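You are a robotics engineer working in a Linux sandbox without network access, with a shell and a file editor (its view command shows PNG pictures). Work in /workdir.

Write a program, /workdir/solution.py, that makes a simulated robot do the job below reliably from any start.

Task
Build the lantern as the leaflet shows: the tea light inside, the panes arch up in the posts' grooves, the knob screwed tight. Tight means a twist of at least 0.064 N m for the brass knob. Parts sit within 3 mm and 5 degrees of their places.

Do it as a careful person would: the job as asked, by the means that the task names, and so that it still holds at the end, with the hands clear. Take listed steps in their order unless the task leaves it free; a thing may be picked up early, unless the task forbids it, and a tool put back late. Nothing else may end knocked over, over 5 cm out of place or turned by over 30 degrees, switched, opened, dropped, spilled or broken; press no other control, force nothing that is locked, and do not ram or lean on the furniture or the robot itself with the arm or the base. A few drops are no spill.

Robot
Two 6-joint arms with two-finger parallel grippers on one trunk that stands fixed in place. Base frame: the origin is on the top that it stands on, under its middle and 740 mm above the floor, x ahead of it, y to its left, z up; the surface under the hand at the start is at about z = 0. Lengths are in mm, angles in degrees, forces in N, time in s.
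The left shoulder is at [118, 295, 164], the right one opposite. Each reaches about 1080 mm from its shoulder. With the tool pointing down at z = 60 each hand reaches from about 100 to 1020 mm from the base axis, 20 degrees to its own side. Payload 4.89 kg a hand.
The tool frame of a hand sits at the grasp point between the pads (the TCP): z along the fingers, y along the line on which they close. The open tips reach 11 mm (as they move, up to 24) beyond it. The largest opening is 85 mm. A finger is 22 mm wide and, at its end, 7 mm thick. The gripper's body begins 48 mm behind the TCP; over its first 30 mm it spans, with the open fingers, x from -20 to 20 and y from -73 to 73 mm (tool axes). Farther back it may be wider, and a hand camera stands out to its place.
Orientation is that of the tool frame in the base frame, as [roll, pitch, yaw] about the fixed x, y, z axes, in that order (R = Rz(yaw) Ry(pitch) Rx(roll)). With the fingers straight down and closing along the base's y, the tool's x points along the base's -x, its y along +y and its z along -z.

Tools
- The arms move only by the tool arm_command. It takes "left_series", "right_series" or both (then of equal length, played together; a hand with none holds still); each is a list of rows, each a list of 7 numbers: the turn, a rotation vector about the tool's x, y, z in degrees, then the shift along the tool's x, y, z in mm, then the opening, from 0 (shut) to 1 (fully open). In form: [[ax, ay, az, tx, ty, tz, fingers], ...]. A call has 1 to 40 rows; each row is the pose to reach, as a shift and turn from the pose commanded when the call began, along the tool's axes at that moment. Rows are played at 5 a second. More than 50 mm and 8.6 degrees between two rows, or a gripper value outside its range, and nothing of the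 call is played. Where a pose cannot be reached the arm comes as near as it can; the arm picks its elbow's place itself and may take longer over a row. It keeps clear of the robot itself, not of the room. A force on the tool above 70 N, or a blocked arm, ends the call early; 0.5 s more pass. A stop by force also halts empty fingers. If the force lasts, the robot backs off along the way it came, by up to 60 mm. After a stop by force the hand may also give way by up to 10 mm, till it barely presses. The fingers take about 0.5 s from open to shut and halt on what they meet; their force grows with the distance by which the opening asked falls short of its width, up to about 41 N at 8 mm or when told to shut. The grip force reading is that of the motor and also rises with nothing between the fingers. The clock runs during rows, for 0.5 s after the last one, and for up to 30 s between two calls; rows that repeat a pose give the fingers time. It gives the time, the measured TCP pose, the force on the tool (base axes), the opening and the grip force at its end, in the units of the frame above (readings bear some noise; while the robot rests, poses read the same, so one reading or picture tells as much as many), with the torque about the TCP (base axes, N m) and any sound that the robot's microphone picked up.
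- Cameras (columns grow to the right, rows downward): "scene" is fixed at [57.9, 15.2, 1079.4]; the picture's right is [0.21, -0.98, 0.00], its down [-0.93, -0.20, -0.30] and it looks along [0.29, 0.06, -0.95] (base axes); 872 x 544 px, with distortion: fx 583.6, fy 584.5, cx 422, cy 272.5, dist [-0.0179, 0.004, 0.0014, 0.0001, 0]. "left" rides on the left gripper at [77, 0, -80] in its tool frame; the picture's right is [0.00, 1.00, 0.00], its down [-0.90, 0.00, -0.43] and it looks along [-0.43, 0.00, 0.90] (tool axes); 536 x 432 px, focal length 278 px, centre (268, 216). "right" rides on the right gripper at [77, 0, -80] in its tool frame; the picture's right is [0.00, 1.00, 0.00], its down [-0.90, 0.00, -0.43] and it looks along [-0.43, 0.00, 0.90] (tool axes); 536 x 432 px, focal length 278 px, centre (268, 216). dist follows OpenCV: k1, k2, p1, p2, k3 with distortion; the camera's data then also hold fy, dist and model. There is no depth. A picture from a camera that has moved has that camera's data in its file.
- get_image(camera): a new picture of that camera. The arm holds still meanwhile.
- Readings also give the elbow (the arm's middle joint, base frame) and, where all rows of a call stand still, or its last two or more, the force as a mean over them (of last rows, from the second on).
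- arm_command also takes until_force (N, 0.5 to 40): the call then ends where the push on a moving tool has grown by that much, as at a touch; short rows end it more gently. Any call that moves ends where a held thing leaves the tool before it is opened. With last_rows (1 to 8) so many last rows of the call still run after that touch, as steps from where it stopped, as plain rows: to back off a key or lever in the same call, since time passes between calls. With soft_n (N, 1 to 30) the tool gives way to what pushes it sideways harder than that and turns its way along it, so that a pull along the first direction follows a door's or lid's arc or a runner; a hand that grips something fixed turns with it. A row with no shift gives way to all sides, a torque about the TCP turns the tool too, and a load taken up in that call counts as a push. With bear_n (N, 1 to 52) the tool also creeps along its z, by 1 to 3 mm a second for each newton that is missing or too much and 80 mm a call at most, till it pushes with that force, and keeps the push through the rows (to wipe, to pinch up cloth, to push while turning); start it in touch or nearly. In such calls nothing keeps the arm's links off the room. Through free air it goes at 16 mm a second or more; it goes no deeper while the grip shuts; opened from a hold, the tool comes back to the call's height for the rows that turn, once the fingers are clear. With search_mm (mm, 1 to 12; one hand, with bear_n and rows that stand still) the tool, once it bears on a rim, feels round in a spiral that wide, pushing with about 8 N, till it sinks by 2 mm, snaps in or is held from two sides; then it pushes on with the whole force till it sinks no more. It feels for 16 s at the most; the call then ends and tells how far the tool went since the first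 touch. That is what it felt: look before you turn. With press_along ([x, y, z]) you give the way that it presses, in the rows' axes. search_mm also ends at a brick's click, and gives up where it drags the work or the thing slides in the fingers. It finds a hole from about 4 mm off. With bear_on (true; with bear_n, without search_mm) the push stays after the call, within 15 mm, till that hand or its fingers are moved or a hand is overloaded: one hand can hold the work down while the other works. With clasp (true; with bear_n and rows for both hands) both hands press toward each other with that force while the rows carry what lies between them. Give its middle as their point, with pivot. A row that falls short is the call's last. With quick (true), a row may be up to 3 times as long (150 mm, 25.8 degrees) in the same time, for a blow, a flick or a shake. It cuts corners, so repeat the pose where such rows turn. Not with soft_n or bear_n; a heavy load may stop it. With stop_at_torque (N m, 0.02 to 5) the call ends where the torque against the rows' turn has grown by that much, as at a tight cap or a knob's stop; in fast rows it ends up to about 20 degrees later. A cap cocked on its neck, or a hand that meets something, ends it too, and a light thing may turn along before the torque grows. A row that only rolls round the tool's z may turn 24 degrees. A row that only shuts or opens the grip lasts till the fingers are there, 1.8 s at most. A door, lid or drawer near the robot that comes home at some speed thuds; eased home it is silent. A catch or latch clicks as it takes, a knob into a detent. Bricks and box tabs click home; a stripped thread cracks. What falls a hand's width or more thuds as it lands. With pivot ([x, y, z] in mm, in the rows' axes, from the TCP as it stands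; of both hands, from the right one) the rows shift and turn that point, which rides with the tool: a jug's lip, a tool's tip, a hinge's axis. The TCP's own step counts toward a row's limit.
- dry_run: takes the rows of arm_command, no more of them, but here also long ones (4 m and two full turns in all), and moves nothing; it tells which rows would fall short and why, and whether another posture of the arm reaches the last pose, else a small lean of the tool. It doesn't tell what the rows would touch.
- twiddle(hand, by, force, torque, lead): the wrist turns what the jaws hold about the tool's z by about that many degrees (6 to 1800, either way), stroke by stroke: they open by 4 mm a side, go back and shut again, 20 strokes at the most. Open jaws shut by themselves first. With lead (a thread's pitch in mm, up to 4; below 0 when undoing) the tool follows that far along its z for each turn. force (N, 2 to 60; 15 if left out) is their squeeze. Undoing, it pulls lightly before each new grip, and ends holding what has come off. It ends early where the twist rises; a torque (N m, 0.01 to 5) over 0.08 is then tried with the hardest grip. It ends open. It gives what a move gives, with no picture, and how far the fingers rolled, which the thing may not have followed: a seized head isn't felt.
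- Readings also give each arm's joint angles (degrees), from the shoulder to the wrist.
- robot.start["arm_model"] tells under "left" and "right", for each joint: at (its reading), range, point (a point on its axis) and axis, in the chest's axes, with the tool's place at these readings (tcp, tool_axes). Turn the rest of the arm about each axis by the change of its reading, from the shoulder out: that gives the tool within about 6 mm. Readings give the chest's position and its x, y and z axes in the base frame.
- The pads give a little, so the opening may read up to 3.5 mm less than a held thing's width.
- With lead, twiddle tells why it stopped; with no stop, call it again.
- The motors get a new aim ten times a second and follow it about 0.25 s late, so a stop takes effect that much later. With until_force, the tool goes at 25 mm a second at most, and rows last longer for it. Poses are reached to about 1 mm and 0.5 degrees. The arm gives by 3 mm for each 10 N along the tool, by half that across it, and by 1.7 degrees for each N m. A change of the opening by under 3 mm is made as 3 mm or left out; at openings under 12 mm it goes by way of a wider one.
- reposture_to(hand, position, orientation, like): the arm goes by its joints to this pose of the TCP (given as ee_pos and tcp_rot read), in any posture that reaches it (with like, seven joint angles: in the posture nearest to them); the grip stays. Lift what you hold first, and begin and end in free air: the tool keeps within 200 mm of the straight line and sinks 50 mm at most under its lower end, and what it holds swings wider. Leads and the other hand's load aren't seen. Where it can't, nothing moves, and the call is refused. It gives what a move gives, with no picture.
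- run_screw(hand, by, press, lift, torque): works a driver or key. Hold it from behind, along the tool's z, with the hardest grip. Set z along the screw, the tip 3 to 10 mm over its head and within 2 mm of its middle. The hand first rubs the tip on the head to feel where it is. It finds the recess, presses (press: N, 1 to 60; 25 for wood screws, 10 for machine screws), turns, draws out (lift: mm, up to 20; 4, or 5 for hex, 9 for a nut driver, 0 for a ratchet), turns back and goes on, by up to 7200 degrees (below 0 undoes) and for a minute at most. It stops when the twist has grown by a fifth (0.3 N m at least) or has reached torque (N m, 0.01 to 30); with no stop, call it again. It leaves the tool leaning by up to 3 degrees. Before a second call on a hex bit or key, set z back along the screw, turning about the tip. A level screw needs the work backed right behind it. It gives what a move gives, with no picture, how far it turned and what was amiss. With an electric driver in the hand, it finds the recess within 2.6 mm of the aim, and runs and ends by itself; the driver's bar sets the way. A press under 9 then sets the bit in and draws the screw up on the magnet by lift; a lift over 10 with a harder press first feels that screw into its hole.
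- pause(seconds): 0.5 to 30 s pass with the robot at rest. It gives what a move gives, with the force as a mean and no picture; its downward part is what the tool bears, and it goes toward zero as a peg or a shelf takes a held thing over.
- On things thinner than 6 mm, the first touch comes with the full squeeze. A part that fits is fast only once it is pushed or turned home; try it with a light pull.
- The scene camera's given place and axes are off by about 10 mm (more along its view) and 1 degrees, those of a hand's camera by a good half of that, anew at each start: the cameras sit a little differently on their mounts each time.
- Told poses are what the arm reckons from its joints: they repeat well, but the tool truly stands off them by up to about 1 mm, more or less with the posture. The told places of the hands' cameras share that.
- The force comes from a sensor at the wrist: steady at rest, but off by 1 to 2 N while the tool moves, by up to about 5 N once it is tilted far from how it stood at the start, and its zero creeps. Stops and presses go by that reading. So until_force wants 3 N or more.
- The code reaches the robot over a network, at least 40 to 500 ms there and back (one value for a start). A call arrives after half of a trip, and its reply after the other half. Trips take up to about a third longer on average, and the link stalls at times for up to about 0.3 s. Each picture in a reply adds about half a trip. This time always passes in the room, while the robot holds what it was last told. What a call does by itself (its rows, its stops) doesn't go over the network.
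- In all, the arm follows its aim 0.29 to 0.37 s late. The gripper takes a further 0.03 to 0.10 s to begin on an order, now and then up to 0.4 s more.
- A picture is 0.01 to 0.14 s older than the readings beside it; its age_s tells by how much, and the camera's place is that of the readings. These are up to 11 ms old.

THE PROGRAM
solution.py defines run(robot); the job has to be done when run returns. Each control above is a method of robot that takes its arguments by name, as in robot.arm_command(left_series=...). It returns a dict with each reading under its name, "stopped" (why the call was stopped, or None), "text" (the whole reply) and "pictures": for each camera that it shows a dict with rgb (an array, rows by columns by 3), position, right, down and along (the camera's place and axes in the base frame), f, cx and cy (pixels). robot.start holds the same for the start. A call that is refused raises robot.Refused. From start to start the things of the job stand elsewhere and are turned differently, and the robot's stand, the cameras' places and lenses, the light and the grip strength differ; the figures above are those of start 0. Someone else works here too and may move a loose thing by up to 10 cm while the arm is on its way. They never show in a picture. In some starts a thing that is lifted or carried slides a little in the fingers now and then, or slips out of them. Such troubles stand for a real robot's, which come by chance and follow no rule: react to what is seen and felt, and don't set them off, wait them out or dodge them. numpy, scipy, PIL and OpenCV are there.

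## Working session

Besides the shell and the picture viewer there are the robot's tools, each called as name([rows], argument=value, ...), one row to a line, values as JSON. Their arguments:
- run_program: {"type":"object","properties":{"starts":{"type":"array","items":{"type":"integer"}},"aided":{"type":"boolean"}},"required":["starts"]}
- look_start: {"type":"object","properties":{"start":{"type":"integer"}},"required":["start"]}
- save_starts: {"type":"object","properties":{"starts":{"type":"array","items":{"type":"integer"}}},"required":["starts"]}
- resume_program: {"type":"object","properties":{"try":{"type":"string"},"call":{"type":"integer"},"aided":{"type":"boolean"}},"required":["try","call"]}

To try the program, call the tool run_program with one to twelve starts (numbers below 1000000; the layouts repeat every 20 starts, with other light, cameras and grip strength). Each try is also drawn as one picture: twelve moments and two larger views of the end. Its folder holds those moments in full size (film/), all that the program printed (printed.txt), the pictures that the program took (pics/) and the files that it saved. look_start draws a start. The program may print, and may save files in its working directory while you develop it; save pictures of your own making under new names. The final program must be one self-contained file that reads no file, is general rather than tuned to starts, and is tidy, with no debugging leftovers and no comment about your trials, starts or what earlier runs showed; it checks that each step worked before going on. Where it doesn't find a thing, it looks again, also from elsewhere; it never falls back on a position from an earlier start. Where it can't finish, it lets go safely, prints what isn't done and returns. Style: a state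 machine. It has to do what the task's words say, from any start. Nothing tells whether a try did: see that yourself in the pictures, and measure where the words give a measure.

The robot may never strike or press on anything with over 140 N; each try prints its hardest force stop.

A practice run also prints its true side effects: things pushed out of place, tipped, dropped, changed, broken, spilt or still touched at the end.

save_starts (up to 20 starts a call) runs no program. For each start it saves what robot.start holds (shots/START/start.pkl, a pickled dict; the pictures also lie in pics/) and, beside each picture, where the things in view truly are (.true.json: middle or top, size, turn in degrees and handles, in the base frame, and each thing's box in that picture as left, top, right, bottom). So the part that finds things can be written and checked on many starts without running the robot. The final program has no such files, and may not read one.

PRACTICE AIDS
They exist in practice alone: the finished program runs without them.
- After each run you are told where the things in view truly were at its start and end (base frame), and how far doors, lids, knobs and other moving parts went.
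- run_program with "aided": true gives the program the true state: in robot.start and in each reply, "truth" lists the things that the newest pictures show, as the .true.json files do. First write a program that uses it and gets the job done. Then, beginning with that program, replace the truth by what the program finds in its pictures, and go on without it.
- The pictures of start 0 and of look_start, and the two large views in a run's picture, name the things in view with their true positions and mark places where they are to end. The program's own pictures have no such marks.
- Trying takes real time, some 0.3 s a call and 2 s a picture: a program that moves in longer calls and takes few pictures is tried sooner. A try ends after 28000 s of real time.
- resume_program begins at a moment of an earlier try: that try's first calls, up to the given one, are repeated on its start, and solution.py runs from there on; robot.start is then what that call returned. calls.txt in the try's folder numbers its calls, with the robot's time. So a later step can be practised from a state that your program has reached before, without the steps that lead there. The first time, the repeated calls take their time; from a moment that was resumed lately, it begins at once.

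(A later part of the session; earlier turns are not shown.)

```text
truly, at the start (base frame, mm): brass candle holder middle [178.0, 73.0, 17.0], turned 58.0 degrees; battery tea light middle [442.0, 282.0, 36.0], turned -176.0 degrees; grooved post middle [325.0, 255.0, 69.0], turned -90.0 degrees; grooved post middle [395.0, 255.0, 69.0], turned 0.0 degrees; grooved post middle [325.0, 185.0, 69.0], turned 0.0 degrees; grooved post middle [395.0, 185.0, 69.0], turned 180.0 degrees; stamped acetate pane middle [398.0, -160.0, 61.0], turned -90.0 degrees; stamped acetate pane middle [328.0, -160.0, 61.0], turned -90.0 degrees; stamped acetate pane middle [398.0, -270.0, 61.0], turned -90.0 degrees; stamped acetate pane middle [328.0, -270.0, 61.0], turned -90.0 degrees; square lantern frame middle [169.0, -53.0, 14.0], turned 106.0 degrees; lantern roof middle [242.0, -272.0, 38.0], turned -90.0 degrees; brass knob middle [211.0, 152.0, 22.0], turned 1.0 degrees; lantern leaflet middle [581.0, 27.0, 133.0], turned -89.0 degrees; lantern foot middle [335.0, 5.0, 19.0], turned -90.0 degrees; lantern board middle [325.0, 5.0, 14.0], turned -90.0 degrees
truly, at the end (base frame, mm): brass candle holder middle [335.0, 5.0, 32.0], turned 115.0 degrees; battery tea light middle [335.0, 5.0, 52.0], turned -117.0 degrees; grooved post middle [375.0, -35.0, 74.0], turned -90.0 degrees; grooved post middle [295.0, 46.0, 74.0], turned 90.0 degrees; grooved post middle [295.0, -35.0, 74.0], turned 180.0 degrees; grooved post middle [375.0, 45.0, 74.0], turned 0.0 degrees; stamped acetate pane middle [295.0, 5.0, 81.0], turned 90.0 degrees; stamped acetate pane middle [335.0, 45.0, 81.0], turned 0.0 degrees; stamped acetate pane middle [375.0, 5.0, 81.0], turned 90.0 degrees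; stamped acetate pane middle [335.0, -35.0, 81.0], turned 180.0 degrees; square lantern frame middle [335.0, 6.0, 132.0], turned -90.0 degrees; lantern roof middle [335.0, 5.0, 161.0], turned 0.0 degrees; brass knob middle [336.0, 5.0, 195.0], turned 125.0 degrees
19  0.25 -0.29 -0.02 -0.16 -0.27] sup 0.87/262 sd [0.07 0.05 0.12 0.13 0.12 0.08]
     fit check_hold pic 115 [ 0.03  0.11 -0.14 -0.01  1.12 -0.  ] sup 0.80/90 sd [0.3  0.07 0.33 0.25 0.5  0.3 ]
     fit check_hold pic 115 [-1.11 -0.02  1.15 -0.05  2.9   0.  ] sup 0.82/101 sd [0.28 0.08 0.28 0.26 0.43 0.3 ]
     true-held [-0.57 -1.67  0.14] tilt 1 vs 0.1 w 24.0
     fit seat_in pic 116 [-0.07  0.25 -0.1   0.   -0.   -0.06] sup 0.89/28 sd [0.16 0.31 0.62 0.1  0.1  0.14]
     fit seat_in pic 116 [ 0.74  0.12 -0.13 -0.14 -0.41 -0.28] sup 0.78/237 sd [0.07 0.05 0.12 0.13 0.15 0.08]
     fit check_hold pic 116 [-0.27 -0.01  0.46 -0.01  0.99  0.  ] sup 0.83/113 sd [0.22 0.06 0.22 0.26 0.42 0.3 ]
     fit check_hold pic 116 [-0.67 -0.05  0.84 -0.03  1.83  0.  ] sup 0.80/104 sd [0.24 0.08 0.25 0.27 0.41 0.3 ]
insert knob (0, 0) above 5.88 [-0.4 -0.4 -0.2]
[screw] call 397 t=625 knob left
   twiddle ['fingers rolled: 1060.0', 'strokes: 7']
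   STOP twiddle the grip shut on nothing [333.4    5.2  231.26] []
   twiddle ['fingers rolled: 305.0', 'strokes: 3']
   STOP twiddle the jaws are shut, and hold nothing [333.4    5.2  231.26] []
   twiddle ['fingers rolled: 0.0', 'strokes: 0']
   STOP twiddle the jaws are shut, and hold nothing [333.4    5.2  231.26] []
   twiddle ['fingers rolled: 0.0', 'strokes: 0']
   STOP twiddle the jaws are shut, and hold nothing [333.4    5.2  231.26] []
   twiddle ['fingers rolled: 0.0', 'strokes: 0']
trouble: the knob does not get tight
[recover] call 402 t=732 knob left
[find] call 404 t=736 knob left
   at [334.14   4.52  42.  ] lean 0.0 yaw -93.7 [([336.0, 5.0, 195.0], 0, 125.0)]
trouble: no hand can look for the knob
[recover] call 406 t=741 knob right
[find] call 408 t=745 knob right
   at [334.14   4.52  42.  ] lean 0.0 yaw -93.7 [([336.0, 5.0, 195.0], 0, 125.0)]
trouble: no hand can look for the knob
[recover] call 410 t=746 knob right
[find] call 412 t=752 knob right
   at [334.14   4.52  42.  ] lean 0.0 yaw -93.7 [([336.0, 5.0, 195.0], 0, 125.0)]
trouble: no hand can look for the knob
[recover] call 414 t=753 knob right
[find] call 416 t=758 knob right
   at [334.14   4.52  42.  ] lean 0.0 yaw -93.7 [([336.0, 5.0, 195.0], 0, 125.0)]
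trouble: no hand can look for the knob
[recover] call 418 t=759 knob right
[find] call 420 t=764 knob right
   at [334.14   4.52  42.  ] lean 0.0 yaw -93.7 [([336.0, 5.0, 195.0], 0, 125.0)]
trouble: no hand can look for the knob








































calls 422 pictures 117 cpu 97

start 10: the program ran to its end; ended at 826 s after 431 calls; force stops 0; side effects: none; picture: runs/013_start10/film.png
truly, at the start (base frame, mm): brass candle holder middle [234.0, 30.0, 19.0], turned -73.0 degrees; battery tea light middle [160.0, -84.0, 27.0], turned -3.0 degrees; grooved post middle [325.0, 255.0, 69.0], turned -90.0 degrees; grooved post middle [395.0, 255.0, 69.0], turned 0.0 degrees; grooved post middle [325.0, 185.0, 69.0], turned 0.0 degrees; grooved post middle [395.0, 185.0, 69.0], turned -180.0 degrees; stamped acetate pane middle [398.0, -160.0, 61.0], turned -90.0 degrees; stamped acetate pane middle [328.0, -160.0, 61.0], turned -90.0 degrees; stamped acetate pane middle [398.0, -270.0, 61.0], turned -90.0 degrees; stamped acetate pane middle [328.0, -270.0, 61.0], turned -90.0 degrees; square lantern frame middle [245.0, -140.0, 16.0], turned -90.0 degrees; lantern roof middle [242.0, -272.0, 38.0], turned -90.0 degrees; brass knob middle [451.0, 238.0, 22.0], turned 1.0 degrees; lantern leaflet middle [589.0, 9.0, 133.0], turned -92.0 degrees; lantern foot middle [335.0, 5.0, 19.0], turned -90.0 degrees; lantern board middle [325.0, 5.0, 14.0], turned -90.0 degrees
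truly, at the end (base frame, mm): brass candle holder middle [334.0, 5.0, 32.0], turned 106.0 degrees; battery tea light middle [334.0, 6.0, 52.0], turned 178.0 degrees; grooved post middle [375.0, -35.0, 74.0], turned -90.0 degrees; grooved post middle [295.0, 45.0, 74.0], turned 90.0 degrees; grooved post middle [295.0, -35.0, 74.0], turned 180.0 degrees; stamped acetate pane middle [295.0, 5.0, 81.0], turned 90.0 degrees; stamped acetate pane middle [335.0, -35.0, 81.0], turned 180.0 degrees; square lantern frame middle [335.0, 6.0, 132.0], turned 0.0 degrees; lantern roof middle [336.0, 6.0, 161.0], turned -180.0 degrees; brass knob middle [336.0, 6.0, 194.0], turned -47.0 degrees
at_in pic 114 [-0.13  0.73 -0.25 -0.12  0.12  0.57] sup 0.88/256 sd [0.06 0.06 0.13 0.12 0.11 0.07]
     fit check_hold pic 114 [ 0.15  0.01 -0.13  0.02 -0.14  0.  ] sup 0.78/68 sd [0.24 0.09 0.29 0.28 0.49 0.3 ]
     fit check_hold pic 114 [-0.17  0.   -0.05 -0.01  1.52  0.  ] sup 0.87/70 sd [0.27 0.09 0.33 0.28 0.51 0.3 ]
     true-held [ 0.61  0.41 -0.01] tilt 1 vs 0.2 w 23.5
     fit seat_in pic 115 [-0.45  0.27 -0.09 -0.04  0.01 -0.15] sup 0.99/191 sd [0.05 0.06 0.43 0.1  0.09 0.06]
     fit seat_in pic 115 [-0.09  0.68 -0.27 -0.1   0.13  0.52] sup 0.89/236 sd [0.06 0.06 0.11 0.11 0.1  0.06]
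     fit check_hold pic 115 [ 0.19  0.01 -0.28  0.02  0.3  -0.  ] sup 0.81/68 sd [0.23 0.09 0.3  0.27 0.48 0.3 ]
     fit check_hold pic 115 [-3.86 -0.09  5.76  0.05  2.95 -0.01] sup 0.76/75 sd [0.3  0.09 0.39 0.27 0.56 0.3 ]
insert knob (0, 0) above 6.58 [ 0.  -0.3  1.6]
[screw] call 406 t=647 knob left
   twiddle ['fingers rolled: 1050.0', 'strokes: 7']
   STOP twiddle the grip shut on nothing [333.2    5.2  230.84] []
   twiddle ['fingers rolled: 900.0', 'strokes: 6']
   STOP twiddle the grip shut on nothing [333.5    5.   230.84] []
   twiddle ['fingers rolled: 1.0', 'strokes: 1']
   STOP twiddle the jaws are shut, and hold nothing [333.5    5.   230.84] []
   twiddle ['fingers rolled: 0.0', 'strokes: 0']
   STOP twiddle the jaws are shut, and hold nothing [333.5    5.   230.84] []
   twiddle ['fingers rolled: 0.0', 'strokes: 0']
trouble: the knob does not get tight
[recover] call 411 t=795 knob left
[find] call 413 t=798 knob left
   at [332.52   5.12  42.  ] lean 0.0 yaw 25.6 [([336.0, 6.0, 194.0], 0, -47.0)]
trouble: no hand can look for the knob
[recover] call 415 t=802 knob right
[find] call 417 t=806 knob right
   at [332.52   5.12  42.  ] lean 0.0 yaw 25.6 [([336.0, 6.0, 194.0], 0, -47.0)]
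trouble: no hand can look for the knob
[recover] call 419 t=808 knob right
[find] call 421 t=813 knob right
   at [332.52   5.12  42.  ] lean 0.0 yaw 25.6 [([336.0, 6.0, 194.0], 0, -47.0)]
trouble: no hand can look for the knob
[recover] call 423 t=814 knob right
[find] call 425 t=819 knob right
   at [332.52   5.12  42.  ] lean 0.0 yaw 25.6 [([336.0, 6.0, 194.0], 0, -47.0)]
trouble: no hand can look for the knob
[recover] call 427 t=820 knob right
[find] call 429 t=825 knob right
   at [332.52   5.12  42.  ] lean 0.0 yaw 25.6 [([336.0, 6.0, 194.0], 0, -47.0)]
trouble: no hand can look for the knob








































calls 431 pictures 116 cpu 93

start 11: the program ran to its end; ended at 843 s after 584 calls; force stops 0; side effects: lantern frame is still touched; picture: runs/013_start11/film.png
truly, at the start (base frame, mm): brass candle holder middle [251.0, 69.0, 19.0], turned 120.0 degrees; battery tea light middle [322.0, 190.0, 36.0], turned -129.0 degrees; grooved post middle [375.0, 205.0, 69.0], turned -90.0 degrees; grooved post middle [445.0, 205.0, 69.0], turned 0.0 degrees; grooved post middle [375.0, 135.0, 69.0], turned 0.0 degrees; grooved post middle [445.0, 135.0, 69.0], turned -180.0 degrees; stamped acetate pane middle [448.0, -210.0, 61.0], turned -90.0 degrees; stamped acetate pane middle [378.0, -210.0, 61.0], turned -90.0 degrees; stamped acetate pane middle [448.0, -320.0, 61.0], turned -90.0 degrees; stamped acetate pane middle [378.0, -320.0, 61.0], turned -90.0 degrees; square lantern frame middle [220.0, -137.0, 14.0], turned 70.0 degrees; lantern roof middle [292.0, -322.0, 38.0], turned -90.0 degrees; brass knob middle [239.0, -30.0, 22.0], turned -174.0 degrees; lantern leaflet middle [633.0, -43.0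, 133.0], turned -90.0 degrees; lantern foot middle [385.0, -45.0, 19.0], turned -90.0 degrees; lantern board middle [375.0, -45.0, 14.0], turned -90.0 degrees
truly, at the end (base frame, mm): brass candle holder middle [385.0, -45.0, 32.0], turned 180.0 degrees; battery tea light middle [385.0, -44.0, 52.0], turned 172.0 degrees; grooved post middle [428.0, -88.0, 75.0], turned -90.0 degrees; grooved post middle [345.0, -3.0, 74.0], turned 90.0 degrees; grooved post middle [346.0, -87.0, 74.0], turned -180.0 degrees; grooved post middle [428.0, -1.0, 75.0], turned 0.0 degrees; stamped acetate pane middle [345.0, -45.0, 81.0], turned 91.0 degrees; stamped acetate pane middle [385.0, -2.0, 81.0], turned 1.0 degrees; stamped acetate pane middle [428.0, -43.0, 89.0], turned 88.0 degrees; stamped acetate pane middle [385.0, -88.0, 81.0], turned -1.0 degrees; square lantern frame middle [386.0, -45.0, 148.0], turned 90.0 degrees; lantern roof middle [292.0, -322.0, 38.0], turned -90.0 degrees; brass knob middle [239.0, -30.0, 22.0], turned -174.0 degrees; lantern foot middle [385.0, -45.0, 19.0], turned -90.0 degrees; lantern board middle [375.0, -45.0, 14.0], turned -90.0 degrees; lantern leaflet middle [633.0, -43.0, 133.0], turned -90.0 degrees
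d [0.52 0.5  0.4  0.29 0.3  0.8 ]
     fit seat_in pic 126 [0. 0. 0. 0. 0. 0.] sup 0.00/0 sd [0.7 0.7 0.4 0.4 0.4 0.8]
     fit check_hold pic 126 [ 0.02 -0.02 -0.   -0.17 -0.19 -0.  ] sup 0.93/180 sd [0.04 0.04 0.1  0.09 0.09 0.04]
     fit check_hold pic 126 [ 0.02 -0.02 -0.   -0.17 -0.19 -0.  ] sup 0.93/180 sd [0.04 0.04 0.1  0.09 0.09 0.04]
insert frame (0, 0) above 8.29 [0.9 0.4 1.2]
insert frame (0.8, 0) above 8.77 [0.4 0.8 2.2]
insert frame (-0.8, 0) above 8.36 [0.5 0.8 1.6]
     true-held [-0.25  0.1  -0.13] tilt 0 vs 0.2 w 23.1
     fit seat_in pic 127 [ 0.15 -0.11 -0.08 -0.   -0.    0.03] sup 0.95/22 sd [0.29 0.17 0.36 0.1  0.1  0.16]
     fit seat_in pic 127 [ 0.51 -0.93  0.04 -0.68 -0.59 -0.36] sup 0.41/100 sd [0.49 0.38 0.37 0.19 0.24 0.72]
     fit seat_in pic 127 [ 0.2   0.68  0.    0.65 -0.17  0.43] sup 0.97/110 sd [0.68 0.18 0.4  0.11 0.39 0.24]
     fit seat_in pic 127 [ 0.14 -0.35 -0.    0.19  0.08  0.04] sup 0.20/10 sd [0.67 0.54 0.4  0.32 0.39 0.8 ]
     fit seat_in pic 127 [0. 0. 0. 0. 0. 0.] sup 0.00/0 sd [0.7 0.7 0.4 0.4 0.4 0.8]
     fit check_hold pic 127 [ 0.02 -0.01 -0.01 -0.19 -0.29 -0.02] sup 0.94/180 sd [0.04 0.03 0.1  0.09 0.09 0.04]
     fit check_hold pic 127 [ 0.02 -0.01 -0.01 -0.19 -0.29 -0.02] sup 0.94/180 sd [0.04 0.03 0.1  0.09 0.09 0.04]
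insert frame (0, 0) above 9.25 [0.9 0.6 1.2]
insert frame (0.7, 0.7) above 8.91 [1.2 0.7 1.6]
insert frame (-0.7, -0.7) above 9.18 [0.6 0.3 2.6]
     true-held [ 0.25 -0.26 -0.36] tilt 0 vs 0.1 w 23.1
     fit seat_in pic 128 [ 0.44 -0.25  0.02 -0.   -0.01  0.1 ] sup 0.93/27 sd [0.21 0.16 0.36 0.1  0.1  0.15]
     fit seat_in pic 128 [ 0.49 -0.89  0.05 -0.67 -0.58 -0.25] sup 0.34/89 sd [0.5  0.39 0.37 0.19 0.25 0.78]
     fit seat_in pic 128 [ 0.14  0.38  0.    0.58 -0.16  0.48] sup 0.97/110 sd [0.68 0.17 0.4  0.11 0.39 0.23]
     fit seat_in pic 128 [ 0.16 -0.32  0.    0.17  0.09  0.03] sup 0.50/2 sd [0.67 0.56 0.4  0.33 0.38 0.8 ]
     fit seat_in pic 128 [0. 0. 0. 0. 0. 0.] sup 0.00/0 sd [0.7 0.7 0.4 0.4 0.4 0.8]
     fit check_hold pic 128 [ 0.01 -0.   -0.02 -0.09 -0.12 -0.01] sup 0.92/180 sd [0.04 0.04 0.1  0.09 0.09 0.04]
     fit check_hold pic 128 [ 0.01 -0.   -0.02 -0.09 -0.12 -0.01] sup 0.92/180 sd [0.04 0.04 0.1  0.09 0.09 0.04]
insert frame (0, 0) above 9.06 [0.4 0.8 1.3]
insert frame (0.7, -0.7) above 9.0 [0.  0.7 1.8]
insert frame (-0.7, 0.7) above 8.97 [0.6 0.8 2.3]
trouble: the frame does not go in








































calls 584 pictures 129 cpu 77

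start 12: the program ran to its end; ended at 820 s after 427 calls; force stops 0; side effects: none; picture: runs/013_start12/film.png
truly, at the start (base frame, mm): brass candle holder middle [204.0, 316.0, 19.0], turned -151.0 degrees; battery tea light middle [168.0, 219.0, 31.0], turned -44.0 degrees; grooved post middle [325.0, 305.0, 69.0], turned -90.0 degrees; grooved post middle [395.0, 305.0, 69.0], turned 0.0 degrees; grooved post middle [325.0, 235.0, 69.0], turned 0.0 degrees; grooved post middle [395.0, 235.0, 69.0], turned -180.0 degrees; stamped acetate pane middle [398.0, -110.0, 61.0], turned -90.0 degrees; stamped acetate pane middle [328.0, -110.0, 61.0], turned -90.0 degrees; stamped acetate pane middle [398.0, -220.0, 61.0], turned -90.0 degrees; stamped acetate pane middle [328.0, -220.0, 61.0], turned -90.0 degrees; square lantern frame middle [174.0, 58.0, 15.0], turned 119.0 degrees; lantern roof middle [166.0, -114.0, 35.0], turned -99.0 degrees; brass knob middle [276.0, 248.0, 22.0], turned -147.0 degrees; lantern leaflet middle [592.0, 130.0, 133.0], turned -92.0 degrees; lantern foot middle [335.0, 55.0, 19.0], turned -90.0 degrees; lantern board middle [325.0, 55.0, 14.0], turned -90.0 degrees
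truly, at the end (base frame, mm): brass candle holder middle [335.0, 54.0, 32.0], turned -151.0 degrees; battery tea light middle [336.0, 54.0, 52.0], turned 137.0 degrees; grooved post middle [375.0, 15.0, 74.0], turned -90.0 degrees; grooved post middle [295.0, 95.0, 74.0], turned 90.0 degrees; grooved post middle [295.0, 15.0, 74.0], turned 180.0 degrees; stamped acetate pane middle [295.0, 55.0, 81.0], turned 90.0 degrees; stamped acetate pane middle [336.0, 15.0, 81.0], turned -179.0 degrees; square lantern frame middle [335.0, 55.0, 132.0], turned -91.0 degrees; lantern roof middle [335.0, 55.0, 161.0], turned -92.0 degrees; brass knob middle [335.0, 55.0, 193.0], turned 150.0 degrees
l 410 t=633 knob left
     true-held [ 0.58 -0.25  0.11] tilt 0 vs 0.2 w 23.6
     fit check_hold pic 114 [0.13 0.27 0.07 0.   0.54 0.  ] sup 0.79/71 sd [0.24 0.09 0.33 0.28 0.48 0.3 ]
     fit check_hold pic 114 [-5.37  0.12  8.65 -0.05  4.89  0.01] sup 0.71/85 sd [0.36 0.11 0.49 0.28 0.49 0.3 ]
[insert] call 413 t=638 knob left
     true-held [-0.04 -1.09  1.63] tilt 1 vs 0.4 w 23.6
     fit seat_in pic 115 [-0.68 -0.49  0.03 -0.    0.   -0.07] sup 0.94/53 sd [0.1  0.32 0.63 0.1  0.1  0.12]
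     fit seat_in pic 115 [ 0.33  0.21 -0.44 -0.25 -0.25 -0.15] sup 0.85/250 sd [0.06 0.05 0.12 0.12 0.14 0.07]
     fit check_hold pic 115 [ 0.82 -0.06  0.88  0.04 -0.19 -0.  ] sup 0.75/72 sd [0.21 0.1  0.28 0.29 0.47 0.3 ]
     fit check_hold pic 115 [ 0.68 -0.07  1.18  0.03 -0.61 -0.  ] sup 0.79/72 sd [0.24 0.09 0.31 0.28 0.55 0.3 ]
     true-held [ 0.01 -0.68  0.24] tilt 1 vs 0.4 w 23.6
     fit seat_in pic 116 [-0.22 -0.26 -0.03  0.   -0.    0.  ] sup 0.98/50 sd [0.09 0.38 0.65 0.1  0.1  0.12]
     fit seat_in pic 116 [ 0.17  0.22 -0.56  0.05  0.01 -0.01] sup 0.80/233 sd [0.05 0.05 0.11 0.12 0.12 0.07]
     fit check_hold pic 116 [ 0.14 -0.04 -0.13  0.03 -0.17 -0.  ] sup 0.81/73 sd [0.2  0.09 0.26 0.28 0.45 0.3 ]
     fit check_hold pic 116 [ 0.19 -0.05 -0.17  0.04 -0.29 -0.  ] sup 0.81/72 sd [0.22 0.09 0.28 0.28 0.5  0.3 ]
insert knob (0, 0) above 6.52 [-0.1  0.   0.6]
[screw] call 418 t=644 knob left
   twiddle ['fingers rolled: 1040.0', 'strokes: 7']
   twiddle ['fingers rolled: 900.0', 'strokes: 6']
   STOP twiddle the twist at the wrist rose to the torque asked for [337.3   56.1  211.78] []
   twiddle ['fingers rolled: 207.0', 'strokes: 4']
   STOP twiddle the twist at the wrist rose to the torque asked for [337.1   55.9  212.08] []
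   twiddle ['fingers rolled: 1.0', 'strokes: 2']
[release] call 422 t=813 knob left
   at [336.67  57.4  195.55] lean 1.3 yaw -20.9 [([335.0, 55.0, 193.0], 0, 150.0)]
[verify] call 424 t=817 knob left
     fit seat_in pic 117 [-0.35 -0.1  -0.   -0.04 -0.   -0.07] sup 0.98/100 sd [0.27 0.09 0.65 0.1  0.1  0.13]
     fit seat_in pic 117 [ 0.25  0.04 -0.64 -0.02  0.23 -1.6 ] sup 0.85/311 sd [0.05 0.07 0.14 0.11 0.14 0.07]
     fit verify pic 117 [-0.11  0.7   1.15 -0.22 -0.24  0.  ] sup 0.98/116 sd [0.14 0.22 0.46 0.49 0.43 1.5 ]
seated knob [-0.11  0.7   1.15 -0.22 -0.24  0.  ] 0.9827586206896551
[choose] call 425 t=817 knob left
[finish] call 425 t=817 knob left








































calls 427 pictures 118 cpu 81

start 13: the program ran to its end; ended at 626 s after 413 calls; force stops 0; side effects: none; picture: runs/013_start13/film.png
truly, at the start (base frame, mm): brass candle holder middle [142.0, 110.0, 19.0], turned -86.0 degrees; battery tea light middle [182.0, -12.0, 36.0], turned -127.0 degrees; grooved post middle [275.0, 205.0, 69.0], turned -90.0 degrees; grooved post middle [345.0, 205.0, 69.0], turned 0.0 degrees; grooved post middle [275.0, 135.0, 69.0], turned 0.0 degrees; grooved post middle [345.0, 135.0, 69.0], turned -180.0 degrees; stamped acetate pane middle [348.0, -210.0, 61.0], turned -90.0 degrees; stamped acetate pane middle [278.0, -210.0, 61.0], turned -90.0 degrees; stamped acetate pane middle [348.0, -320.0, 61.0], turned -90.0 degrees; stamped acetate pane middle [278.0, -320.0, 61.0], turned -90.0 degrees; square lantern frame middle [131.0, -170.0, 16.0], turned 23.0 degrees; lantern roof middle [192.0, -322.0, 38.0], turned -90.0 degrees; brass knob middle [204.0, 210.0, 22.0], turned 60.0 degrees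; lantern leaflet middle [537.0, -52.0, 133.0], turned -88.0 degrees; lantern foot middle [285.0, -45.0, 19.0], turned -90.0 degrees; lantern board middle [275.0, -45.0, 14.0], turned -90.0 degrees
truly, at the end (base frame, mm): brass candle holder middle [285.0, -44.0, 32.0], turned -26.0 degrees; battery tea light middle [286.0, -44.0, 52.0], turned 84.0 degrees; grooved post middle [325.0, -85.0, 74.0], turned -90.0 degrees; grooved post middle [245.0, -5.0, 74.0], turned 90.0 degrees; grooved post middle [245.0, -85.0, 74.0], turned 180.0 degrees; grooved post middle [325.0, -5.0, 74.0], turned 0.0 degrees; stamped acetate pane middle [245.0, -45.0, 81.0], turned 91.0 degrees; stamped acetate pane middle [284.0, -5.0, 81.0], turned 1.0 degrees; stamped acetate pane middle [325.0, -44.0, 81.0], turned 91.0 degrees; stamped acetate pane middle [285.0, -85.0, 81.0], turned -179.0 degrees; square lantern frame middle [285.0, -45.0, 132.0], turned 0.0 degrees; lantern roof middle [192.0, -322.0, 38.0], turned -90.0 degrees; brass knob middle [204.0, 210.0, 22.0], turned 60.0 degrees; lantern foot middle [285.0, -45.0, 19.0], turned -90.0 degrees; lantern board middle [275.0, -45.0, 14.0], turned -90.0 degrees; lantern leaflet middle [537.0, -52.0, 133.0], turned -88.0 degrees
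00 sd [0.1  0.06 0.25 0.15 0.13 0.07]
insert frame (0, 0) above 0.75 [-1.2 -0.2  1. ]
[release] call 363 t=535 frame right
   at [285.01 -45.21 132.78] lean 0.1 yaw 0.2 [([285.0, -45.0, 132.0], 0, 0.0)]
[verify] call 365 t=538 frame right
     fit seat_in pic 99 [-1.8   0.48  0.03 -0.03  0.    0.03] sup 0.82/153 sd [0.09 0.1  0.7  0.1  0.1  0.09]
     fit seat_in pic 99 [ 0.71  0.13 -0.   -0.09  0.46 -0.11] sup 0.04/132 sd [0.55 0.69 0.4  0.4  0.28 0.8 ]
     fit seat_in pic 99 [-0.4   0.51  0.01 -0.32 -0.26  0.17] sup 0.38/137 sd [0.53 0.41 0.38 0.25 0.26 0.78]
     fit seat_in pic 99 [ 0.41  0.67  0.    0.15 -0.07  0.51] sup 0.46/210 sd [0.63 0.3  0.4  0.2  0.37 0.36]
     fit seat_in pic 99 [-0.33 -2.45 -0.    0.05 -0.36  0.5 ] sup 0.37/252 sd [0.36 0.19 0.4  0.15 0.31 0.79]
     fit verify pic 99 [ 1.23 -0.82  0.52 -0.03  0.37  0.02] sup 0.91/291 sd [0.05 0.06 0.12 0.11 0.13 0.06]
seated frame [ 1.23 -0.82  0.52 -0.03  0.37  0.02] 0.9140893470790378
[choose] call 366 t=538 frame right
[find] call 366 t=538 roof right
   cpu 3.1
   at [ 192.59 -322.04   37.75] lean 0.1 yaw 90.1 [([192.0, -322.0, 38.0], 0, -90.0)]
[approach] call 373 t=554 roof right
trouble: no way to take hold of the roof
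[recover] call 373 t=554 roof right
[find] call 375 t=558 roof right
   cpu 3.0
   at [ 193.11 -321.88   37.88] lean 0.1 yaw 0.0 [([192.0, -322.0, 38.0], 0, -90.0)]
[approach] call 381 t=566 roof right
trouble: no way to take hold of the roof
[recover] call 381 t=566 roof right
[find] call 383 t=571 roof right
   cpu 3.1
   at [ 192.99 -321.82   37.92] lean 0.1 yaw 90.0 [([192.0, -322.0, 38.0], 0, -90.0)]
[approach] call 389 t=581 roof right
trouble: no way to take hold of the roof
[recover] call 389 t=581 roof right
[find] call 391 t=586 roof right
   cpu 3.2
   at [ 193.   -321.94   37.69] lean 0.1 yaw 90.1 [([192.0, -322.0, 38.0], 0, -90.0)]
[approach] call 397 t=596 roof right
trouble: no way to take hold of the roof
[recover] call 397 t=596 roof right
[find] call 399 t=601 roof right
   cpu 3.4
   at [ 193.08 -321.68   38.28] lean 0.2 yaw 90.1 [([192.0, -322.0, 38.0], 0, -90.0)]
[approach] call 405 t=611 roof right
trouble: no way to take hold of the roof
[recover] call 405 t=611 roof right
[find] call 407 t=616 roof right
   cpu 3.1
   at [ 192.97 -321.92   38.03] lean 0.0 yaw 0.0 [([192.0, -322.0, 38.0], 0, -90.0)]
[approach] call 413 t=626 roof right
trouble: no way to take hold of the roof








































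calls 413 pictures 112 cpu 88
```

```bash
cd /workdir; du -sh runs/013_*; df -h /workdir | tail -1; for s in 0 1 6 8 9 10 11 12 13; do echo "== $s"; grep '^insert\|trouble\|STOP' runs/013_start$s/printed.txt | grep -v 'insert frame' | sed 's/ \[.*//; s/insert //; s/ above//' | cut -c1-70 | uniq -c | sed 's/^ *1 //' | head -60 | tr '\n' ';'; echo; done
```

```text
186M	runs/013_start0
1.3G	runs/013_start1
155M	runs/013_start10
180M	runs/013_start11
156M	runs/013_start12
150M	runs/013_start13
40M	runs/013_start5
726M	runs/013_start6
165M	runs/013_start8
146M	runs/013_start9
/dev/vda        252G  5.4G   76G   7% /
== 0
trouble: the candle holder is not where it was;candle holder (0, 0) 4.39;candle holder (0, 0.6) 5.59;candle holder (0, -0.6) 4.99;candle holder (0, 0) 4.83;candle holder (0.8, 0) 5.23;candle holder (-0.8, 0) 1.55;tea light (0, 0) -0.31;post (0, 0) 1.73;post (0, 0) 16.22;post (0, 0.6) 16.32;post (0, -0.6) 16.62;post (0, 0) 17.5;post (0.8, 0) 2.4;post (0, 0) 1.24;post (0, 0) 16.64;post (0, 0.6) 16.74;post (0, -0.6) 16.74;post (0, 0) 2.37;pane (0, 0) 15.95;pane (0, 0) 106.77;pane (0, 0.6) 105.97;pane (0, -0.6) 22.68;pane (0, 0) 0.53;pane (0, 0) 102.82;pane (0, 0.6) 102.31;pane (0, -0.6) 102.01;pane (0, 0) 46.55;      6 trouble: the frame does not go in;
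== 1
candle holder (0, 0) 4.39;candle holder (0, 0.6) -0.4;tea light (0, 0) -0.95;post (0, 0) 1.84;post (0, 0) 16.74;post (0, 0.6) 2.33;post (0, 0) 1.9;post (0, 0) 17.74;post (0, 0.6) 17.64;post (0, -0.6) 17.54;post (0, 0) 3.34;pane (0, 0) -0.73;pane (0, 0) 0.79;pane (0, 0) 27.62;pane (0, 0) 36.15;trouble: the frame is not where it was;
== 6
candle holder (0, 0) -0.32;tea light (0, 0) -0.94;post (0, 0) 14.76;post (0, 0.6) 0.86;post (0, 0) -0.19;post (0, 0) 0.27;post (0, 0) 1.16;pane (0, 0) 15.67;pane (0, 0) 106.87;pane (0, 0.6) 104.18;pane (0, -0.6) 18.46;pane (0, 0) 16.05;pane (0, 0) 45.22;
== 8
candle holder (0, 0) 0.02;tea light (0, 0) -1.38;post (0, 0) -0.02;post (0, 0) 0.15;post (0, 0) 13.33;post (0, 0.6) 13.13;post (0, -0.6) 12.53;post (0, 0) -1.04;post (0, 0) -1.18;pane (0, 0) 0.61;pane (0, 0) -0.21;pane (0, 0) 0.01;pane (0, 0) -0.16;roof (0, 0) -0.21;      6 trouble: the fingers met something on the way to the knob;
== 9
candle holder (0, 0) -0.22;tea light (0, 0) 0.31;post (0, 0) 0.53;post (0, 0) -1.22;post (0, 0) 1.88;post (0, 0) 0.15;pane (0, 0) -0.03;pane (0, 0) 1.44;pane (0, 0) 0.18;pane (0, 0) 0.27;trouble: the frame is not where it was;roof (0, 0) -0.24;knob (0, 0) 5.88;   STOP twiddle the grip shut on nothing;      3    STOP twiddle the jaws are shut, and hold nothing;trouble: the knob does not get tight;      5 trouble: no hand can look for the knob;
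== 10
candle holder (0, 0) -0.07;trouble: the tea light is not where it was;tea light (0, 0) 0.45;post (0, 0) 14.29;post (0, 0.6) -0.01;post (0, 0) -0.38;post (0, 0) 0.04;post (0, 0) -1.42;pane (0, 0) -0.53;pane (0, 0) 0.14;pane (0, 0) -1.03;pane (0, 0) 0.52;   STOP arm_command stopped in row 5 (right hand): the held thing left;trouble: stopped in row 5 (right hand): the held thing left the tool; ;roof (0, 0) -0.75;knob (0, 0) 6.58;      2    STOP twiddle the grip shut on nothing;      2    STOP twiddle the jaws are shut, and hold nothing;trouble: the knob does not get tight;      5 trouble: no hand can look for the knob;
== 11
candle holder (0, 0) 0.07;tea light (0, 0) -0.37;post (0, 0) 1.0;post (0, 0) 0.13;post (0, 0) 0.46;post (0, 0) 15.79;post (0, 0.6) 1.19;pane (0, 0) -0.05;pane (0, 0) 1.46;pane (0, 0) 30.5;pane (0, 0) 23.59;      6 trouble: the frame does not go in;
== 12
candle holder (0, 0) 0.68;tea light (0, 0) 3.12;post (0, 0) 15.58;post (0, 0.6) 16.17;post (0, -0.6) 15.27;post (0, 0) 16.64;post (0.8, 0) 1.94;post (0, 0) 16.0;post (0, 0.6) 16.4;post (0, -0.6) 15.8;post (0, 0) 15.54;post (0.8, 0) 1.73;post (0, 0) -1.21;post (0, 0) 12.54;post (0, 0.6) -1.46;pane (0, 0) 0.16;pane (0, 0) 0.11;pane (0, 0) -0.06;pane (0, 0) 0.42;roof (0, 0) -0.83;knob (0, 0) 6.52;      2    STOP twiddle the twist at the wrist rose to the torque asked for;
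== 13
candle holder (0, 0) 4.66;candle holder (0, 0.6) 2.48;tea light (0, 0) 2.65;post (0, 0) 17.81;post (0, 0.6) 17.91;post (0, -0.6) 18.01;post (0, 0) 17.98;post (0.8, 0) 2.9;post (0, 0) 0.69;post (0, 0) 18.59;post (0, 0.6) 18.59;post (0, -0.6) 18.68;post (0, 0) 3.82;post (0, 0) 18.31;post (0, 0.6) 16.94;post (0, -0.6) 18.42;post (0, 0) 17.85;post (0.8, 0) 3.73;pane (0, 0) -0.19;pane (0, 0) 1.46;pane (0, 0) 0.19;pane (0, 0) -0.01;      6 trouble: no way to take hold of the roof;
```

```bash
cd /workdir && for s in 0 1 5 6 8 9 10 11 12 13; do echo $s $(stat -c %y runs/013_start$s/solution.py | cut -c12-19) $(ls -tr runs/013_start$s/pics | head -1 | xargs -I{} stat -c %y runs/013_start$s/pics/{} | cut -c12-19) $(stat -c %y runs/013_start$s/film.png | cut -c12-19); done; for s in 0 1 5 6 8 9 10 11 12 13; do echo == $s; grep -A1 'fit calibrate' runs/013_start$s/printed.txt | cut -c1-130; done; rm -rf runs/013_start1/pics runs/013_start6/pics
```

```text
0 03:06:51 00:00:00 00:00:00
1 03:06:51 00:00:00 00:00:00
5 03:06:51 00:00:00 00:00:00
6 03:07:45 00:00:00 00:00:00
8 03:07:16 00:00:00 00:00:00
9 03:07:39 00:00:00 00:00:00
10 03:06:52 00:00:00 00:00:00
11 03:07:15 00:00:00 00:00:00
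12 03:07:14 00:00:00 00:00:00
13 03:07:16 00:00:00 00:00:00
== 0
     fit calibrate pic 8 [ 4.14  3.1  -0.03  0.   -0.   -0.09] sup 0.94/2584 sd [0.19 0.18 0.57 0.   0.   0.16]
     mount [ -1.46  -3.91 -10.72  -0.5   -0.13  -0.4 ] [0.42 0.41 0.52 0.06 0.09 0.15]
     fit calibrate pic 15 [ 1.14 -0.03 -0.26  0.   -0.    0.13] sup 0.96/2314 sd [0.18 0.18 0.56 0.   0.   0.16]
     mount [ 1.86 -4.5   3.96  0.33 -0.13  0.22] [0.38 0.37 0.52 0.06 0.08 0.15]
== 1
     fit calibrate pic 8 [-3.13 -1.04  0.07 -0.   -0.    0.1 ] sup 0.92/2335 sd [0.19 0.18 0.57 0.   0.   0.17]
     mount [-4.54 -2.9  -5.44  0.09  0.48  0.46] [0.43 0.42 0.53 0.07 0.09 0.15]
     fit calibrate pic 15 [-0.23 -0.01  0.41  0.   -0.   -0.05] sup 0.96/2133 sd [0.18 0.18 0.55 0.   0.   0.16]
     mount [-0.7  -0.68  9.02  0.22 -0.67 -0.09] [0.35 0.38 0.52 0.07 0.08 0.15]
== 5
     fit calibrate pic 8 [ 9.12 -3.23  0.2   0.   -0.   -0.1 ] sup 0.95/2494 sd [0.18 0.19 0.56 0.   0.   0.16]
     mount [ 1.73 -0.06  3.57 -0.57 -0.13 -0.42] [0.37 0.38 0.52 0.06 0.09 0.14]
     fit calibrate pic 15 [ 0.11 -0.06 -0.38  0.   -0.    0.07] sup 0.98/2204 sd [0.18 0.18 0.55 0.   0.   0.15]
     mount [ 5.76 -0.12 19.29  0.02  0.01  0.22] [0.31 0.34 0.51 0.06 0.08 0.14]
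== 6
     fit calibrate pic 8 [ 1.36  5.3   0.95 -0.   -0.    0.27] sup 0.97/2301 sd [0.19 0.18 0.56 0.   0.   0.16]
     mount [ 8.52  1.59 -7.11 -0.51 -0.01 -0.28] [0.4  0.42 0.52 0.06 0.09 0.15]
     fit calibrate pic 15 [ 0.51 -0.18  0.29  0.   -0.   -0.04] sup 0.99/2314 sd [0.18 0.18 0.56 0.   0.   0.16]
     mount [ 0.4  -2.48 -4.65 -0.11 -0.39 -0.19] [0.39 0.39 0.52 0.06 0.08 0.15]
== 8
     fit calibrate pic 8 [-3.54  3.14  0.22 -0.    0.    0.05] sup 0.98/2224 sd [0.18 0.18 0.55 0.   0.   0.16]
     mount [ 5.24 -3.09  3.22  0.01  0.73  0.01] [0.37 0.38 0.52 0.06 0.08 0.14]
     fit calibrate pic 15 [-0.24  0.05  0.    0.   -0.   -0.03] sup 0.97/2133 sd [0.18 0.18 0.55 0.   0.   0.16]
     mount [ 1.21  1.49  7.97 -0.04  0.01 -0.24] [0.35 0.38 0.52 0.06 0.08 0.15]
== 9
     fit calibrate pic 8 [-1.06  5.9   0.14  0.   -0.    0.03] sup 0.97/2584 sd [0.18 0.18 0.56 0.   0.   0.15]
     mount [ -1.56 -10.75   4.63   0.05  -0.32  -0.08] [0.38 0.36 0.52 0.06 0.08 0.14]
     fit calibrate pic 15 [ 0.07 -1.51 -0.25 -0.   -0.   -0.05] sup 0.98/2222 sd [0.19 0.19 0.56 0.   0.   0.17]
     mount [ 3.29  7.16 -5.32 -0.04  0.46  0.56] [0.39 0.41 0.52 0.07 0.09 0.15]
== 10
     fit calibrate pic 8 [-0.94  0.39 -0.44  0.   -0.    0.04] sup 0.98/2359 sd [0.18 0.18 0.56 0.   0.   0.16]
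     mount [ 3.57 -5.65 -2.88 -0.3  -0.31  0.63] [0.39 0.39 0.52 0.06 0.08 0.15]
     fit calibrate pic 15 [ 0.07  0.78  0.25  0.   -0.   -0.09] sup 0.93/2223 sd [0.19 0.19 0.56 0.   0.   0.17]
     mount [ 8.32  4.51 -0.14  0.59 -0.31 -0.23] [0.39 0.41 0.53 0.07 0.09 0.15]
== 11
     fit calibrate pic 8 [-6.76  3.25 -0.04  0.   -0.    0.19] sup 0.97/2316 sd [0.18 0.18 0.56 0.   0.   0.16]
     mount [-1.12  1.28  9.22  0.13  0.15  0.17] [0.34 0.36 0.52 0.06 0.08 0.14]
     fit calibrate pic 15 [-0.25 -0.03  0.38  0.   -0.   -0.29] sup 0.98/2225 sd [0.18 0.18 0.55 0.   0.   0.16]
     mount [-4.51 -1.03 10.52  0.56  0.51 -0.09] [0.34 0.37 0.52 0.06 0.08 0.15]
== 12
     fit calibrate pic 8 [-0.19 -4.36  0.12  0.   -0.    0.18] sup 0.97/2133 sd [0.18 0.18 0.55 0.   0.   0.16]
     mount [-3.38  2.35  9.29  0.28  0.4   0.38] [0.35 0.37 0.52 0.07 0.08 0.15]
     fit calibrate pic 15 [-0.85 -0.47  0.09  0.   -0.   -0.3 ] sup 0.97/2313 sd [0.18 0.18 0.56 0.   0.   0.16]
     mount [-9.98  2.3  -2.62  0.41  0.76  0.12] [0.38 0.41 0.52 0.06 0.08 0.15]
== 13
     fit calibrate pic 8 [ 1.36 -0.98  0.04 -0.   -0.    0.04] sup 0.96/2382 sd [0.19 0.18 0.56 0.   0.   0.16]
     mount [ 8.94 -0.7  -6.33 -0.43 -1.12  0.09] [0.4  0.42 0.52 0.07 0.09 0.15]
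     fit calibrate pic 15 [-0.42 -0.27 -0.1  -0.    0.   -0.13] sup 0.93/2584 sd [0.19 0.18 0.57 0.   0.   0.16]
     mount [ -7.94  -4.72 -15.99  -0.3    0.23  -0.54] [0.45 0.44 0.53 0.07 0.09 0.15]
```

```bash
cd /workdir && sed -n '/\[find\].*candle/,/\[find\].*pane/p' runs/013_start13/printed.txt | cut -c1-125 | sed 's/ sd .*//' | head -120
```

```text
[find] call 51 t=61 candle holder right
   at [142.21 109.97  19.02] lean 0.2 yaw -0.5 [([142.0, 110.0, 19.0], 0, -86.0)]
[approach] call 59 t=88 candle holder left
[grasp] call 61 t=92 candle holder left
[carry] call 65 t=98 candle holder left
     true-held [-0.32  0.06 -0.32] tilt 0 vs 0.2 w 43.9
     fit check_hold pic 19 [-0.44 -0.17  0.47 -0.21 -0.66  0.03] sup 0.64/188
     fit check_hold pic 19 [-1.09 -0.02  0.95  0.18 -0.14 -0.03] sup 0.69/189
[insert] call 68 t=102 candle holder left
     true-held [ 1.41 -0.64 -1.18] tilt 1 vs 0.2 w 43.9
     fit seat_in pic 20 [ 0.21 -0.22 -0.31  0.   -0.02  0.02] sup 0.92/279
     fit check_hold pic 20 [ 0.21  0.1   0.23 -0.03 -0.43  0.  ] sup 0.90/186
     fit check_hold pic 20 [ 0.19  0.1   0.28 -0.03 -0.48  0.  ] sup 0.90/186
     true-held [ 1.39 -0.87 -1.12] tilt 1 vs 0.2 w 43.9
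     fit seat_in pic 21 [ 0.17 -0.17 -0.38 -0.08  0.05 -0.08] sup 0.94/302
     fit check_hold pic 21 [ 0.01 -0.01 -0.03 -0.03 -0.19  0.  ] sup 0.88/186
     fit check_hold pic 21 [ 0.03 -0.01 -0.06 -0.03 -0.19  0.  ] sup 0.89/186
insert candle holder (0, 0) above 4.66 [ 1.2 -0.8 -0.8]
insert candle holder (0, 0.6) above 2.48 [0.1 0.  0. ]
[release] call 76 t=112 candle holder left
   at [286.55 -45.77  34.1 ] lean 0.3 yaw -0.3 [([285.0, -44.0, 32.0], 0, -26.0)]
[verify] call 78 t=115 candle holder left
     fit seat_in pic 22 [ 0.3  -0.14 -0.12  0.05 -0.05  0.01] sup 0.86/369
     fit verify pic 22 [-0.01  1.09  0.98 -0.64 -0.02 -0.  ] sup 0.85/143
seated candle holder [-0.01  1.09  0.98 -0.64 -0.02 -0.  ] 0.8461538461538461
[choose] call 79 t=115 candle holder left
[find] call 79 t=115 tea light left
   cpu 5.9
   at [182.16 -12.21  36.  ] lean 0.0 yaw -0.4 [([182.0, -12.0, 36.0], 0, -127.0)]
[approach] call 88 t=137 tea light right
[grasp] call 90 t=141 tea light right
[carry] call 94 t=148 tea light right
     true-held [-0.3   0.06  0.31] tilt 0 vs 0.1 w 37.6
     fit check_hold pic 26 [-1.06 -0.02  1.19  0.02 -0.63 -0.  ] sup 0.56/86
     fit check_hold pic 26 [-2.58  0.05  1.68  0.06  2.96 -0.01] sup 0.63/86
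[insert] call 97 t=154 tea light right
     true-held [ 3.18 -0.16 -1.73] tilt 3 vs 0.3 w 37.6
     fit seat_in pic 27 [-0.06  0.04  0.25  0.03 -0.06 -0.08] sup 0.97/263
     fit seat_in pic 27 [-0.03  0.45  0.15 -0.03  0.03 -0.  ] sup 0.93/96
     fit check_hold pic 27 [ 0.64  0.33  0.1  -0.08 -1.36 -0.01] sup 0.69/88
     fit check_hold pic 27 [ 2.98  0.09 -3.57 -0.08 -2.84  0.01] sup 0.79/85
     true-held [-0.27 -0.77  1.99] tilt 0 vs 0.3 w 37.6
     fit seat_in pic 28 [-0.34  0.31  0.28  0.01 -0.05 -0.04] sup 0.94/321
     fit seat_in pic 28 [-0.16  0.49  0.19 -0.09  0.05 -0.  ] sup 0.64/87
     fit check_hold pic 28 [ 0.26 -0.02 -0.45  0.07  0.18 -0.01] sup 0.70/83
     fit check_hold pic 28 [ 0.46  0.07  3.24 -0.03  7.61  0.01] sup 0.59/87
insert tea light (0, 0) above 2.65 [-0.9 -0.1  0.1]
[release] call 102 t=161 tea light right
   at [285.25 -44.1   54.43] lean 0.2 yaw 0.1 [([286.0, -44.0, 52.0], 0, 84.0)]
[verify] call 104 t=164 tea light right
     fit seat_in pic 29 [-0.11  0.43  0.14  0.04 -0.06 -0.01] sup 0.92/398
     fit seat_in pic 29 [ 0.15  0.45  0.16 -0.07  0.01 -0.  ] sup 0.58/142
     fit verify pic 29 [-0.81 -0.54  2.31  0.3  -0.36 -0.  ] sup 0.94/83
seated tea light [-0.81 -0.54  2.31  0.3  -0.36 -0.  ] 0.9397590361445783
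[choose] call 105 t=164 tea light right
[find] call 105 t=164 post right
   at [345.24 135.06  69.  ] lean 0.0 yaw 0.0 [([345.0, 135.0, 69.0], 0, -180.0)]
[find_in_rack] call 105 t=164 post right
     fit in_rack pic 30 [-0.02 -0.09 -0.04 -0.07 -0.17 -0.12] sup 0.94/198
   at [345.22 134.97  68.96] lean 0.0 yaw -0.1 [([345.0, 135.0, 69.0], 0, -180.0)]
[approach] call 110 t=170 post left
[grasp] call 112 t=173 post left
     fit in_rack pic 31 [ 0.64 -0.02 -0.07 -0.06 -0.39 -0.34] sup 0.97/463
[carry] call 116 t=180 post left
     true-held [ 1.16  0.09 -0.41] tilt 0 vs 0.0 w 16.1
     fit check_hold pic 32 [ 0.71  0.42 -0.87  0.27  0.07 -0.08] sup 0.91/209
     fit check_hold pic 32 [-0.34  0.36  1.53  0.15  3.    0.14] sup 0.88/214
[insert] call 120 t=187 post left
     true-held [-0.6   0.2   0.76] tilt 0 vs 0.2 w 16.1
     fit seat_in pic 33 [ 0.01  0.21 -0.44  0.01 -0.04 -0.01] sup 0.93/268
     fit check_hold pic 33 [ 1.12  0.18 -1.12 -0.1  -0.4   0.01] sup 0.94/207
     fit check_hold pic 33 [ 2.11  0.25 -1.87 -0.07 -0.85  0.1 ] sup 0.91/208
     true-held [-1.41 -0.66  1.68] tilt 0 vs 0.1 w 16.1
     fit seat_in pic 34 [-0.21  0.12 -0.42  0.01 -0.03  0.09] sup 0.88/264
     fit check_hold pic 34 [ 0.51  0.07 -0.63  0.05 -0.08  0.02] sup 0.95/208
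     fit check_hold pic 34 [ 0.87  0.1  -1.14  0.06 -0.21  0.06] sup 0.95/208
insert post (0, 0) above 17.81 [ 0.4 -0.1  0.8]
insert post (0, 0.6) above 17.91 [0.5 0.  0.6]
insert post (0, -0.6) above 18.01 [ 0.4 -0.1  0.4]
     true-held [-2.06 -0.49  2.71] tilt 0 vs 0.0 w 16.1
     fit seat_in pic 35 [ 0.06 -0.15 -0.17  0.01 -0.01  0.04] sup 0.93/264
     fit check_hold pic 35 [ 0.13  0.   -0.21  0.04 -0.08  0.02] sup 0.94/208
     fit check_hold pic 35 [ 0.25  0.01 -0.38  0.03 -0.12  0.04] sup 0.94/208
insert post (0, 0) above 17.98 [0.3 0.  0.5]
insert post (0.8, 0) above 2.9 [ 0.4 -0.4  0.7]
[release] call 138 t=206 post left
   at [326.31  -5.16  76.74] lean 0.3 yaw -179.9 [([325.0, -5.0, 74.0], 0, 0.0)]
[verify] call 140 t=210 post left
     fit seat_in pic 36 [-0.05 -0.05 -0.28  0.01 -0.04  0.06] sup 0.85/335
     fit verify pic 36 [-1.7   0.07  0.42 -0.06  0.71 -0.03] sup 0.96/260
seated post [-1.7   0.07  0.42 -0.06  0.71 -0.03] 0.9615384615384616
[choose] call 141 t=210 post left
[find] call 141 t=210 post left
   at [345.2  205.06  69.  ] lean 0.0 yaw 0.0 [([345.0, 205.0, 69.0], 0, 0.0)]
[find_in_rack] call 141 t=210 post left
     fit in_rack pic 37 [ 0.35 -0.39 -0.13 -0.4  -0.07  0.09] sup 0.84/198
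   at [345.55 204.67  68.87] lean 0.0 yaw -179.9 [([345.0, 205.0, 69.0], 0, 0.0)]
[approach] call 144 t=212 post left
[grasp] call 146 t=214 post left
     fit in_rack pic 38 [ 0.42 -0.28 -0.35  0.07 -0.02  0.8 ] sup 0.83/342
[carry] call 150 t=221 post left
     true-held [ 0.17 -0.11 -0.88] tilt 0 vs 0.0 w 16.3
     fit check_hold pic 39 [-0.66 -0.03  0.59  0.    0.22  0.2 ] sup 0.94/203
     fit check_hold pic 39 [-2.39 -0.16  2.71 -0.06  0.78  0.23] sup 0.96/203
[insert] call 153 t=226 post left
     true-held [ 1.06 -0.37 -0.47] tilt 0 vs 0.0 w 16.1
     fit seat_in pic 40 [-0.04 -0.65 -0.08 -0.02  0.    0.08] sup 0.94/216
     fit check_hold pic 40 [ 0.54  0.38 -0.62  0.06 -0.18 -0.01] sup 0.94/206
     fit check_hold pic 40 [ 1.5   0.41 -1.84  0.06 -0.5   0.04] sup 0.90/206
     true-held [ 0.46 -0.3  -0.94] tilt 0 vs 0.1 w 16.1
     fit seat_in pic 41 [-0.1  -0.2  -0.53  0.01  0.01  0.02] sup 0.94/219
     fit check_hold pic 41 [ 0.5  -0.03 -0.61 -0.02 -0.05  0.05] sup 0.94/206
     fit check_hold pic 41 [ 1.06  0.02 -1.32 -0.   -0.25  0.07] sup 0.93/206
insert post (0, 0) above 0.69 [0.7 0.1 0.5]
[release] call 158 t=233 post left
   at [245.59  -5.1   74.17] lean 0.1 yaw -90.0 [([245.0, -5.0, 74.0], 0, 90.0)]
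[verify] call 160 t=237 post left
     fit seat_in pic 42 [-0.02 -0.24  0.06 -0.01 -0.02 -0.05] sup 0.79/291
     fit verify pic 42 [-1.07  0.33  0.2   0.13  0.53 -0.34] sup 0.99/257
seated post [-1.07  0.33  0.2   0.13  0.53 -0.34] 0.9883268482490273
```

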